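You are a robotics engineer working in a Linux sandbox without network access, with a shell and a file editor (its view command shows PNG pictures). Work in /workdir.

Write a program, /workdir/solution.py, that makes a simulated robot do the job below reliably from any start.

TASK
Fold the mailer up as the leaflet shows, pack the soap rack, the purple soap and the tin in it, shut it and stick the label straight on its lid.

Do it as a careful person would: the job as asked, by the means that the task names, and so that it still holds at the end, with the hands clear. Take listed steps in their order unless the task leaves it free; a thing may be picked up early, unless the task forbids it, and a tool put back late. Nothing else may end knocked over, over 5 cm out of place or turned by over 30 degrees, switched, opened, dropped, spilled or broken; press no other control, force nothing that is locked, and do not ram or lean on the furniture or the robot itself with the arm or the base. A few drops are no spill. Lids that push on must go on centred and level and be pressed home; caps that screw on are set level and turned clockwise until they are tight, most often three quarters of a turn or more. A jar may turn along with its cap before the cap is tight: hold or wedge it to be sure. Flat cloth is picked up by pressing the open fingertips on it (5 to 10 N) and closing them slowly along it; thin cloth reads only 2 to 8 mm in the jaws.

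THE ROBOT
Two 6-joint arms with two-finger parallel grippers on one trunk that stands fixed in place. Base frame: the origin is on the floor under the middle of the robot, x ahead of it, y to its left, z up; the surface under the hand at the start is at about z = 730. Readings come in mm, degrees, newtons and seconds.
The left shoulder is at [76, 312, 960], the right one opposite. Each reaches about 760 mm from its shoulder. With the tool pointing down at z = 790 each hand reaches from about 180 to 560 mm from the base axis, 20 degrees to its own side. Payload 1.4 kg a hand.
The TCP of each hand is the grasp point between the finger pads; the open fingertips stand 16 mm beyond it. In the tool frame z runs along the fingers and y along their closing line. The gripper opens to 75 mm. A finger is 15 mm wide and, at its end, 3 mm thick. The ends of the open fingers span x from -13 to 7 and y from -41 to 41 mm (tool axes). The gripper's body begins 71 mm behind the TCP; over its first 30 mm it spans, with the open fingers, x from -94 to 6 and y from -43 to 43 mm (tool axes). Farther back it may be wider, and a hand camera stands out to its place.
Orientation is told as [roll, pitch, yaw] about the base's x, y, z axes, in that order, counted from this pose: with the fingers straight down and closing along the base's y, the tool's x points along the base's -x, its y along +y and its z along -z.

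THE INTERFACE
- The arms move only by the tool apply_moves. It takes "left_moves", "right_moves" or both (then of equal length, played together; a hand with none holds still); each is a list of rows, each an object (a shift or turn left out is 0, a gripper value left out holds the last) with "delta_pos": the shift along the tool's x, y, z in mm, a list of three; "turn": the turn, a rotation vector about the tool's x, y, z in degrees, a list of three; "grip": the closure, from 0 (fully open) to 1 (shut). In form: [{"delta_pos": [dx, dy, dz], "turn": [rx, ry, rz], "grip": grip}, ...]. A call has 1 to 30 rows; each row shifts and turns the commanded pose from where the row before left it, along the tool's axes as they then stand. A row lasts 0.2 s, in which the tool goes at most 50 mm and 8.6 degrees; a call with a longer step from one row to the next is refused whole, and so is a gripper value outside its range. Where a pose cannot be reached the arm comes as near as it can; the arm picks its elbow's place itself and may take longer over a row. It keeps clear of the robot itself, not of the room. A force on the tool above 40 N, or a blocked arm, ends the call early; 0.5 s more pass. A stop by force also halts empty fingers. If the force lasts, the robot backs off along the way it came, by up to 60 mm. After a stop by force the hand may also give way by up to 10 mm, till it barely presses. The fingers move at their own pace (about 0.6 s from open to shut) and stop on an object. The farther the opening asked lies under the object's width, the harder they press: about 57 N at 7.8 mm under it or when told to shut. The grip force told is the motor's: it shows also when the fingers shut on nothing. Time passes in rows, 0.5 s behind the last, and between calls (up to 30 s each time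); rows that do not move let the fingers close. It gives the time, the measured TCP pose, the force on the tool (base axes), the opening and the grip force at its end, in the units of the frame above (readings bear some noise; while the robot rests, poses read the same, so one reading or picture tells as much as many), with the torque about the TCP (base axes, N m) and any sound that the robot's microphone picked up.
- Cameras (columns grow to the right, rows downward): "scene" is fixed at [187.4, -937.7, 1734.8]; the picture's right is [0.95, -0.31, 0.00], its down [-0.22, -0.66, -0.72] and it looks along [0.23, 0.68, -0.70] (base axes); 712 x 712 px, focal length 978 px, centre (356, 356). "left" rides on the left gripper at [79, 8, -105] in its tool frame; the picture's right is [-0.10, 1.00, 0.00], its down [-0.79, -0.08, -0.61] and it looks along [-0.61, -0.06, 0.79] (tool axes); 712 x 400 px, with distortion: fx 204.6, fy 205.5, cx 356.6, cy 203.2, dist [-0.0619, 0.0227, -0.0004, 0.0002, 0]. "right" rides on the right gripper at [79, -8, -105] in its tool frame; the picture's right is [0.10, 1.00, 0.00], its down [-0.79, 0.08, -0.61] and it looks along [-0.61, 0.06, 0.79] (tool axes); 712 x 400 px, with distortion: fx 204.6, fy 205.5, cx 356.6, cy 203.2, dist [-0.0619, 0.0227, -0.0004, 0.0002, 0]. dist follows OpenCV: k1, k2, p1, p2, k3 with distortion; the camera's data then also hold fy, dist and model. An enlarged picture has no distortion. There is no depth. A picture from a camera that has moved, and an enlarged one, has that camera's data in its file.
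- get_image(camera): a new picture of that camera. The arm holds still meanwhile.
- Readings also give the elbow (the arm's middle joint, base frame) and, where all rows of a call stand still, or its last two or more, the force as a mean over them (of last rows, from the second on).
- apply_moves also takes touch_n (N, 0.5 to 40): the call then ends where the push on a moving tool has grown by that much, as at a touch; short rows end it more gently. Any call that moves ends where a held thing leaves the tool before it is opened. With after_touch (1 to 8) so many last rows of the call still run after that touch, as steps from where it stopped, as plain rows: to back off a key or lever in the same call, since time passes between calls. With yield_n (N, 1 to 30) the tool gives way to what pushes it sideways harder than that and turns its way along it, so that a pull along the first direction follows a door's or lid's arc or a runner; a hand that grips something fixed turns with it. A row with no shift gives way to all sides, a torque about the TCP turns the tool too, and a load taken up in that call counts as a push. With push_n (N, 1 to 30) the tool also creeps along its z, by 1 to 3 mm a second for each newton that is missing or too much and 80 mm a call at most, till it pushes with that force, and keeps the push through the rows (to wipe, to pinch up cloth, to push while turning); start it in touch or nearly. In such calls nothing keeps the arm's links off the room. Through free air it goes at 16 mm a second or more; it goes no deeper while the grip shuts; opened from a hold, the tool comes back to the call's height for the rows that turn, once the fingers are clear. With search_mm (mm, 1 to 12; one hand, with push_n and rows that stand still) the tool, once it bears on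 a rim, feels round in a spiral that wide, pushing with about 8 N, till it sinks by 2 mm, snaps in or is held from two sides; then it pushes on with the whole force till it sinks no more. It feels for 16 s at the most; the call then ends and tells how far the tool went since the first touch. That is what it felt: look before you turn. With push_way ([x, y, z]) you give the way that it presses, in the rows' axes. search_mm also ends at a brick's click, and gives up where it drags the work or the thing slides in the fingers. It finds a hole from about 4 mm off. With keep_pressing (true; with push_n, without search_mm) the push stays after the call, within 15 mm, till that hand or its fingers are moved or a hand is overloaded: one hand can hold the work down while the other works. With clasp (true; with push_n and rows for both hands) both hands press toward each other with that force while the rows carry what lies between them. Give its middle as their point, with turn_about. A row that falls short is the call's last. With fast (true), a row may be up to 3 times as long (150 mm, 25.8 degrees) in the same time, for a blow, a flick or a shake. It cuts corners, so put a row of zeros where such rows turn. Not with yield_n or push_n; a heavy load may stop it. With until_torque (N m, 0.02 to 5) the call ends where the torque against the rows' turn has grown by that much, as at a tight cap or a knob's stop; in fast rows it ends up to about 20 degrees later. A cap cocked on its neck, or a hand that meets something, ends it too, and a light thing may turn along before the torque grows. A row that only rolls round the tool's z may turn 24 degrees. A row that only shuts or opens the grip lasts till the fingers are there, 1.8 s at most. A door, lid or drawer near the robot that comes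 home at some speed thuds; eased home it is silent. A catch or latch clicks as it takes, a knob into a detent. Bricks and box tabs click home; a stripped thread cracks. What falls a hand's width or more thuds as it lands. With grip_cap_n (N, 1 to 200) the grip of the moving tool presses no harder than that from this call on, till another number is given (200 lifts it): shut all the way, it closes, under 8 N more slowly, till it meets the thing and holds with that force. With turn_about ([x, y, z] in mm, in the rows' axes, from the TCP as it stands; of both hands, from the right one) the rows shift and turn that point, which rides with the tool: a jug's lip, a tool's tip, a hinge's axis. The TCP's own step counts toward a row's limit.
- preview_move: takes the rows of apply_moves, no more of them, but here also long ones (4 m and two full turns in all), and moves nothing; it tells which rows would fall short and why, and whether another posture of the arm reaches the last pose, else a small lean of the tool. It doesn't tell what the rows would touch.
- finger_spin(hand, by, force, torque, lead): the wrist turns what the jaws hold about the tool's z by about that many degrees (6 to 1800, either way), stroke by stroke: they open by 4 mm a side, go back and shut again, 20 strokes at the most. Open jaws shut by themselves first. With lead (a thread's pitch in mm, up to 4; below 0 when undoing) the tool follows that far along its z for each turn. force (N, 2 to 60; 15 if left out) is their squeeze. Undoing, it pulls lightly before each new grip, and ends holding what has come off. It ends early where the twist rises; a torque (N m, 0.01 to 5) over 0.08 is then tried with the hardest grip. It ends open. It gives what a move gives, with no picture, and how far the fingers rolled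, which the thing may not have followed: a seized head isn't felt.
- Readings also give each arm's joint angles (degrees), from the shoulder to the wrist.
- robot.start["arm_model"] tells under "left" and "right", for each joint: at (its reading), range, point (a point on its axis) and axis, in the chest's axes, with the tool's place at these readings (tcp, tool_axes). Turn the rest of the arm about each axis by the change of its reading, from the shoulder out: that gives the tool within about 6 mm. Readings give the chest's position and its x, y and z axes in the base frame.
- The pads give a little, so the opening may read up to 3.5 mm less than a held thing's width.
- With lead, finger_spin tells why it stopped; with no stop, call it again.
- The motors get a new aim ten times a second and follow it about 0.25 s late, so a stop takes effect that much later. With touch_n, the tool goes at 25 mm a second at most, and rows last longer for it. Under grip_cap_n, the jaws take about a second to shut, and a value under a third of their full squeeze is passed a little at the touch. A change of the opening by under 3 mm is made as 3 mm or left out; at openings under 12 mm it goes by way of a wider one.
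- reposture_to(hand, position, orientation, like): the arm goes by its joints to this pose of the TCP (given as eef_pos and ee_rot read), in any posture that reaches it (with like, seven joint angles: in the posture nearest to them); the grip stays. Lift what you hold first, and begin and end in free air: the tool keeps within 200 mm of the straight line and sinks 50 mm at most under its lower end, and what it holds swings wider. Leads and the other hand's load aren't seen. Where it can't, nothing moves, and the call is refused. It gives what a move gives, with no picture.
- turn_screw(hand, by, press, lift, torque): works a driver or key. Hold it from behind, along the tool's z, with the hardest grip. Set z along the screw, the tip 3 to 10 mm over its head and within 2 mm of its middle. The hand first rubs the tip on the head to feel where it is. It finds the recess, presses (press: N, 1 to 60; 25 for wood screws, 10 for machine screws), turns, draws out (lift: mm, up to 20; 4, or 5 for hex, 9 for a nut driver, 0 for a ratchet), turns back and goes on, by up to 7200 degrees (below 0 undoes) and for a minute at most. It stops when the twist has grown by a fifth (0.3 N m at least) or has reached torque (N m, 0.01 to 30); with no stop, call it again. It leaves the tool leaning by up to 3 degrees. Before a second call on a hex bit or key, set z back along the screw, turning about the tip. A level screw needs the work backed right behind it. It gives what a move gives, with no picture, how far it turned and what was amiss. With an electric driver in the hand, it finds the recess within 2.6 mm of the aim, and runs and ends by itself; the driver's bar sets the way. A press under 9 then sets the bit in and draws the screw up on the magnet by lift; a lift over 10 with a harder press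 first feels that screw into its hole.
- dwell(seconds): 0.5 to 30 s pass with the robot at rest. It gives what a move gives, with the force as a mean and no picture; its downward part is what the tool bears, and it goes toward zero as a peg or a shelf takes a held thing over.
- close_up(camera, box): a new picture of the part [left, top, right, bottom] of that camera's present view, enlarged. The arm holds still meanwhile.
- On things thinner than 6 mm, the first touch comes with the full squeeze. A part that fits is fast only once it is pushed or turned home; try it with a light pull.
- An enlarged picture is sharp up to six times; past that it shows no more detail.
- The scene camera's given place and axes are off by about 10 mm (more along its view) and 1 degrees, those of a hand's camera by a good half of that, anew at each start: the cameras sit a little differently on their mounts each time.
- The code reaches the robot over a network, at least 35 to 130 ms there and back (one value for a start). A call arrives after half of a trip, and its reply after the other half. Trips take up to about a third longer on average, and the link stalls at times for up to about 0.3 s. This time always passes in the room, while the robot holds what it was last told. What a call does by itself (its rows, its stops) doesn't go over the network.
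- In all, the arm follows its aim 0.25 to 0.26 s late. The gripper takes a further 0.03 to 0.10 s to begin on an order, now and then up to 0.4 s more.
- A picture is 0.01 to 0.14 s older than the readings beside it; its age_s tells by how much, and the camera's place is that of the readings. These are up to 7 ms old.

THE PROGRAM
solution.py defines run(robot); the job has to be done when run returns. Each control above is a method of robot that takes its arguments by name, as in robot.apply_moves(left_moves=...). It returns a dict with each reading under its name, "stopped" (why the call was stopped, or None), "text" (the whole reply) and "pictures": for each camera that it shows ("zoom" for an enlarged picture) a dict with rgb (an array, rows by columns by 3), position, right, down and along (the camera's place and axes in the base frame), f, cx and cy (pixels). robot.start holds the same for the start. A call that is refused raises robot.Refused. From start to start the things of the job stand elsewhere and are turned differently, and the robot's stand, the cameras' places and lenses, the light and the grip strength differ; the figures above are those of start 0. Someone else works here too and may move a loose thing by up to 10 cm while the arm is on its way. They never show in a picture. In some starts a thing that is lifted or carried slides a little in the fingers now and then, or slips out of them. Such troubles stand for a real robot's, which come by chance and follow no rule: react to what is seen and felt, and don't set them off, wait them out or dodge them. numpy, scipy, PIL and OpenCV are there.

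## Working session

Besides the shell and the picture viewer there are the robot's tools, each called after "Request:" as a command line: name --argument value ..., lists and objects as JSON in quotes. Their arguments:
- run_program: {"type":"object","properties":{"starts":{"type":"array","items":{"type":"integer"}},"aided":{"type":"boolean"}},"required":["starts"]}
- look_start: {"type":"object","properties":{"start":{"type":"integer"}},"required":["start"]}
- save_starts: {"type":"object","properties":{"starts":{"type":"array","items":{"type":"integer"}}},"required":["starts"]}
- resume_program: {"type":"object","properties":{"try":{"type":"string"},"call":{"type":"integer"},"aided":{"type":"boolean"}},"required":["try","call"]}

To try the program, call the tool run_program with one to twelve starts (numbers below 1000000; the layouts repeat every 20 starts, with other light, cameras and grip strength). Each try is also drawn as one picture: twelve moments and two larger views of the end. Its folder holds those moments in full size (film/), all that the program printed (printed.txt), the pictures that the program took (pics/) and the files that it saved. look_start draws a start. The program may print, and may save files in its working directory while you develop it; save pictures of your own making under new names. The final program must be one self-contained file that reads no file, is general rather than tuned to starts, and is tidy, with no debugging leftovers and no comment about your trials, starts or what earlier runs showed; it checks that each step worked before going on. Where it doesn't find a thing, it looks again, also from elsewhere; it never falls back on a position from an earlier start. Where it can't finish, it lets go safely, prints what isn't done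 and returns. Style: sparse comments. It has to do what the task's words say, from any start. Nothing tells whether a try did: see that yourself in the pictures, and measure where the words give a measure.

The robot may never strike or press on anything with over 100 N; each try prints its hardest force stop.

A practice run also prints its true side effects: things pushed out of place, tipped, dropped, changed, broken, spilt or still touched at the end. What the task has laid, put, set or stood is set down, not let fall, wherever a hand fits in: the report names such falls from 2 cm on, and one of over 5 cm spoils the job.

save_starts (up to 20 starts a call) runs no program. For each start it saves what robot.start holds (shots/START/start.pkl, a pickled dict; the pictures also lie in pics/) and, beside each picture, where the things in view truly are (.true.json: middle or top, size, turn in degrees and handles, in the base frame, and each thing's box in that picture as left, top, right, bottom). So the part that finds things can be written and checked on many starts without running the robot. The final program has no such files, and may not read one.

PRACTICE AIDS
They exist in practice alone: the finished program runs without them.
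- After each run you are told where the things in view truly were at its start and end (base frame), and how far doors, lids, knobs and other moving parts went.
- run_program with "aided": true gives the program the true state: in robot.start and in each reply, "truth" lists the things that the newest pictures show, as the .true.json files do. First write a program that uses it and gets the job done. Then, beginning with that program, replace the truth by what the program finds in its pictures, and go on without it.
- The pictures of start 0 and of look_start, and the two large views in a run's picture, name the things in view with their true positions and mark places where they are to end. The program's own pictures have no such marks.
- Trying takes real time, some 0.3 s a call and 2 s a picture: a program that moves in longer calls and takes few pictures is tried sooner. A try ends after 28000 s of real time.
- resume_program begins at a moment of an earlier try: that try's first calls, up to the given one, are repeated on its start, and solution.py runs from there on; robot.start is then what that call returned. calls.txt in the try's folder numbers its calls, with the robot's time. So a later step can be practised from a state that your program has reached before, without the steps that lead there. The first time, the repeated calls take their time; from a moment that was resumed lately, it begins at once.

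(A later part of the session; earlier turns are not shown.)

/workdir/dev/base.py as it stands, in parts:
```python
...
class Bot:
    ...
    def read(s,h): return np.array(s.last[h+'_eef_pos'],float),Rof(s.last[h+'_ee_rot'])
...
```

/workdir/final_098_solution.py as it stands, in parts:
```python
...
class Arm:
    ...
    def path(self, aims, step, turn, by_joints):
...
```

```bash
cd /workdir && md5sum solution.py final_098_solution.py runs/098_start7220/solution.py && wc -c runs/098_start*/printed.txt | tail -1
python3 - <<'E'
import glob,os,re,numpy as np
from PIL import Image, ImageDraw
num=lambda p:int(os.path.basename(p).split('_')[0])
ds=sorted(glob.glob('/workdir/runs/098_start*'), key=lambda d:int(d.split('start')[1]))
W,H=320,180
M=Image.new('RGB',(W*6,H*6))
for i,d in enumerate(ds):
    L=open(d+'/calls.txt').read().strip().split('\n')
    kinds=''.join({'apply_moves':'.','get_image':'G','close_up':'Z','dwell':'d','reposture_to':'R','preview_move':'p'}.get(l.split()[3],'?') for l in L)
    print(d.split('start')[1].rjust(6),re.sub(r'\.+',lambda m:str(len(m.group())),kinds)[32:])
    z=[p for p in sorted(glob.glob(d+'/pics/*.png'), key=num) if num(p)>400]
    K=[k for k,p in enumerate(z) if p.endswith('_left.png')]
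    a=next(p for p in z[K[2]:] if p.endswith('zoom.png')); b=next(p for p in z[K[-1]:] if p.endswith('zoom.png'))
    for j,p in enumerate((a,b,z[-1])):
        im=Image.open(p).convert('RGB'); im.thumbnail((W,H)); im=im.point(lambda v:int(255*(v/255)**0.75))
        ImageDraw.Draw(im).text((4,4),d.split('start')[1]+' '+os.path.basename(p),fill=(255,255,0))
        k=3*i+j; M.paste(im,((k%6)*W,(k//6)*H))
M.save('/workdir/check_098.png')
T=[(387,50,-100,381,29,-101),(368,54,-103,362,28,-103),(390,48,-100,384,23,-100),(374,38,-105,368,15,-106),(380,46,-100,376,25,-98),(395,38,-104,387,16,-104),(379,33,-104,372,13,-103),(376,46,-101,373,19,-101),(389,47,-102,382,26,-102),(394,48,-102,389,25,-102),(378,39,-105,372,17,-105),(380,48,-103,373,25,-103)]
for x,y,a,lx,ly,la in T:
    t=np.radians(a+90); dx,dy=lx-x,ly-y
    print(round(dx*np.cos(t)+dy*np.sin(t),1),round(-dx*np.sin(t)+dy*np.cos(t),1),la-a,end=' | ')
E
```

```text
390bfe83f5eda1f488d8080734ad31a5  solution.py
390bfe83f5eda1f488d8080734ad31a5  final_098_solution.py
390bfe83f5eda1f488d8080734ad31a5  runs/098_start7220/solution.py
0 total
  7220 2ZZ1G7Z11G19d9d12Z15d2Z13d2Z38Z6Z1Z10G15Z17d2Z18d2Z35Z6Z9d4Z16d2Z13Z13d2Z6Z4Z1GZ3G7G12Z1GZ4G8G12Z1GZ4G8G8ZZ21d2Z10d2Z2GZ1G9Z21Z29ZZ1
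 19833 2RZ1Z1G7Z11G19d9d12Z16d2Z15d2Z35Z6Z1Z10Z13Z15d2Z16d2Z34G6G9d4Z14d2Z14Z13d2Z6Z4Z1GZ4G6G10Z1GZ4G8G11Z1GZ4G8G10Z1Z21d2Z10d2Z2GZ1G9Z23Z30ZZ1
 24674 G2ZZ1G7Z10G19d9d12Z18d2Z13d2Z41Z6Z1Z10Z12Z17d2Z17d2Z35Z6Z9d4Z14d2Z13Z14d2Z5Z4Z1GZ4G8G11Z1GZ4G7G11Z1GZ3G8G9ZZ20d2Z8d2Z2GZ1G10Z19Z29ZZ1
 51955 2Z1Z1G7Z10G19d9d12Z17d2Z16d2Z34Z4Z1Z10G14Z17d2Z17d2Z39Z6Z9d4Z13d2Z14Z12d2Z5Z5Z1GZ4G8G11Z1GZ4G7G10Z1GZ4G7G10ZZ21d2Z10d2Z2GZ1G10Z11R9Z28ZZ1
 73216 2ZZ1G7Z10G19d9d12Z16d2Z13d2Z39Z6Z1Z1R9Z13Z17d2Z17d2Z34Z6Z9d4Z15d2Z14Z13d2Z6Z5Z1GZ4G7G12Z1GZ4G6G11Z1GZ3G8G10Z1Z21d2Z10d2Z10d2Z2GZ1G10Z23Z32ZZ1
128437 2Z1Z1G6Z12G19d9d12Z17d2Z1R12d2Z34Z6Z1Z10Z14Z16d2Z17d2Z34Z5Z7d4Z13d2Z13Z13d2Z6Z5Z1GZ4G7G10Z1GZ4G5R1G12Z1GZ4G7G10Z1Z21d2Z9d2RZ2GZ1G10Z19Z27ZZ1R
299798 2ZZ1G7Z11G19d9d12Z17d2Z13d2Z40Z6ZZ8R3G14Z17d2Z17d2Z39G6G9d4Z14d2Z15Z12d2Z6Z4Z1GZ4G8G10Z1GZ4G7G11Z1GZ3G8G10ZZ20d2Z10d2Z2GZ1G10Z23Z30ZZ1
415359 2Z1Z1G7Z10G19d9d12Z18d2Z14d2Z40Z6Z1Z10Z15Z15d2Z18d2Z33Z5Z9d4Z14d2Z14Z13d2Z5Z4Z1GZ4G8G12Z1GZ4G8G11Z1GZ4G7G9Z1Z20d2Z10d2Z2GZ1G9Z20Z27ZZ1
560322 2ZZ1G6Z12G19d9d12Z17d2Z15d2Z38Z6Z1Z10Z14Z17d2Z17d2Z34G6G9d4Z15d2Z13Z12d2Z6Z5Z1GZ4G8G12Z1GZ4G6G12Z1GZ3G8G11ZZ20d2Z10d2Z2GZ1G10Z19Z33ZZ1
687404 2ZZ1G7Z9G19d9d12Z16d2Z13d2Z39Z6Z1Z10Z14Z15d2Z17d2Z33Z6G9d4Z15d2Z14Z12d2Z6Z5Z1GZ3G8G10Z1GZ4G7G11Z1GZ4G7G11ZZ20d2Z10d2Z10d2Z2GZ1G10Z21Z33ZZ1
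774148 2ZZ1G6Z10G19d9d12Z17d2Z13d2Z34Z6RZZ10Z12Z15d2Z17d2Z39Z5G9d4Z14d2Z14Z12d2Z5Z4Z1GZ4G8G11Z1GZ4G8G10Z1GZ4G7G9Z1Z20d2Z10d2Z2GZ1G9Z22Z31ZZ1
851932 2Z1Z1G7Z12G20d9d12Z16d2Z15d2Z40Z6Z1Z10G12Z16d2Z17d2Z34Z6Z9d4Z14d2Z12Z13d2Z6Z4Z1GZ4G8G12Z1GZ4G6G12Z1GZ4G8G9Z1Z21d2Z10d2Z10d2Z2GZ1G9Z22Z32ZZ1
-2.3 -21.7 -1 | 0.0 -26.7 0 | -1.6 -25.7 0 | 0.2 -23.8 -1 | -0.3 -21.4 2 | -2.4 -23.3 0 | -2.0 -21.1 1 | 2.2 -27.1 0 | -2.5 -22.0 0 | -0.1 -23.5 0 | -0.1 -22.8 0 | -1.6 -24.0 0 | 
```

View /workdir/check_098.png

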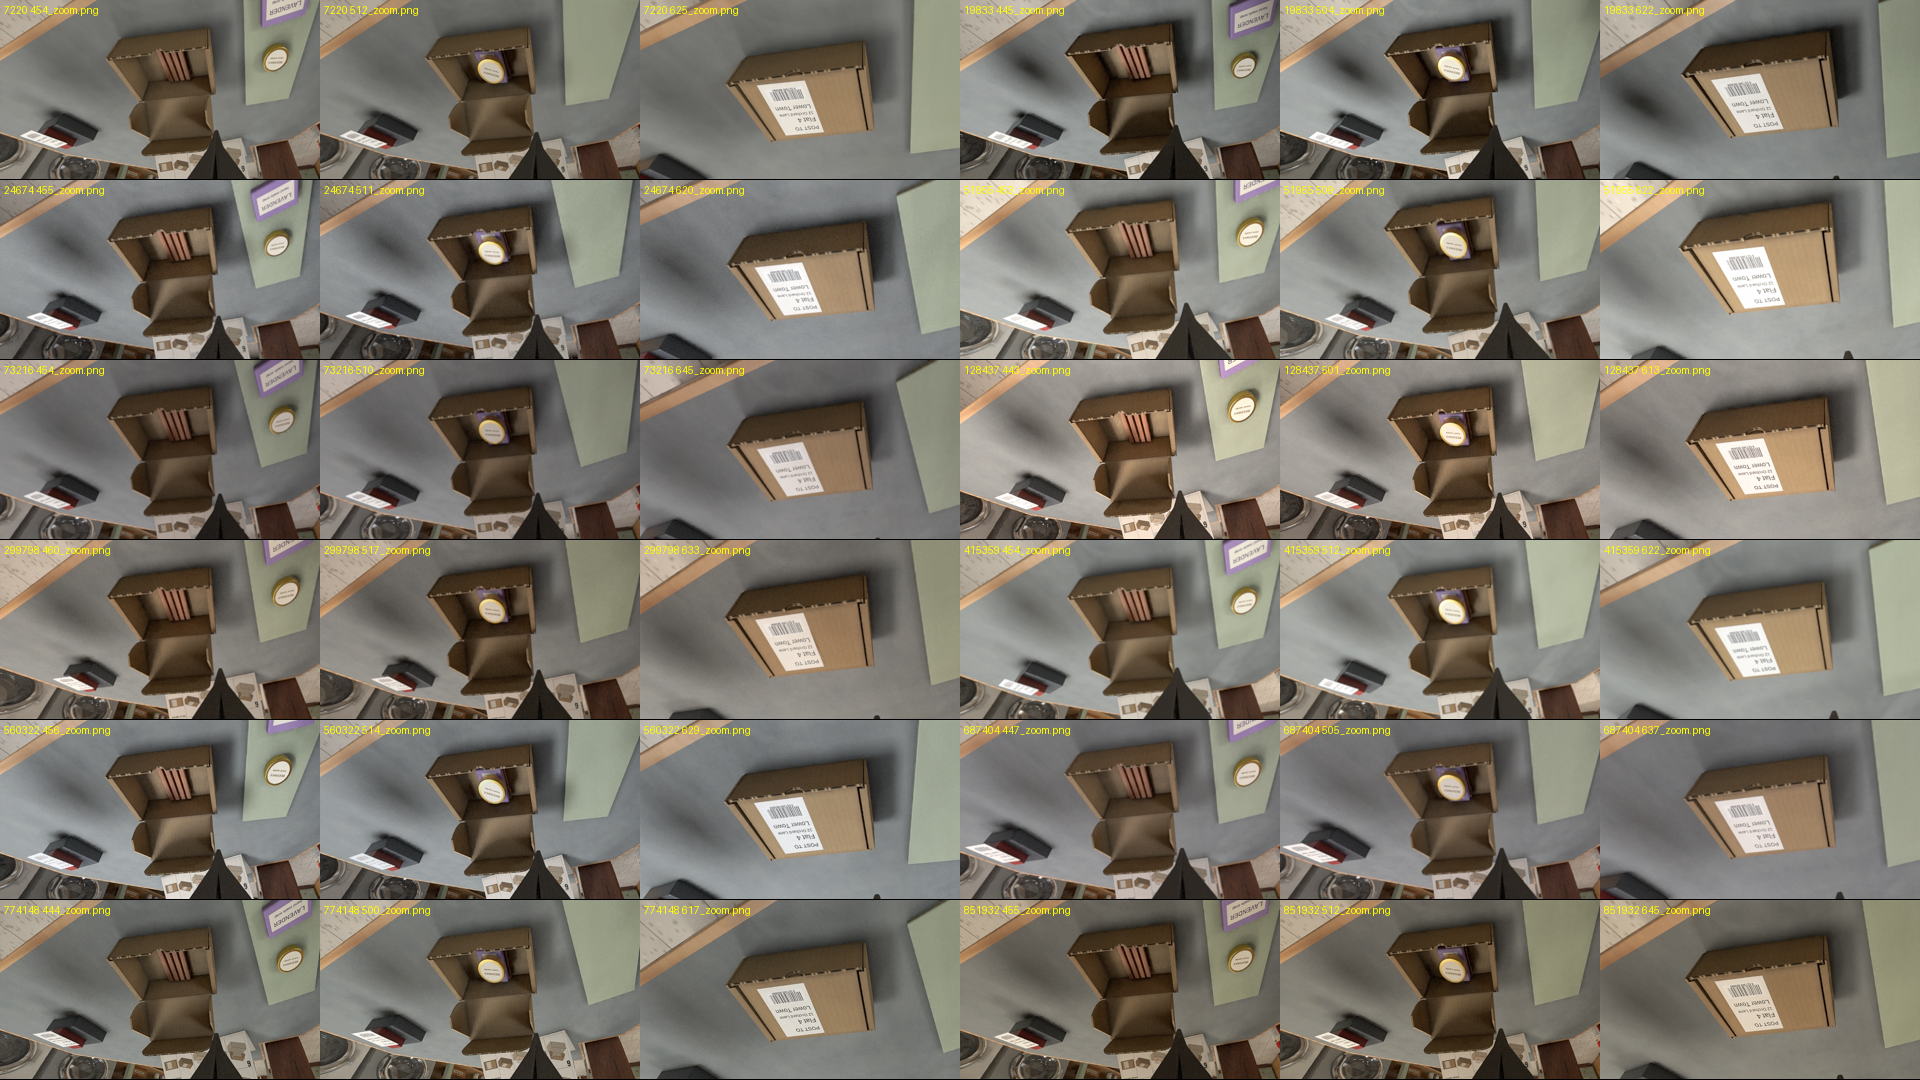

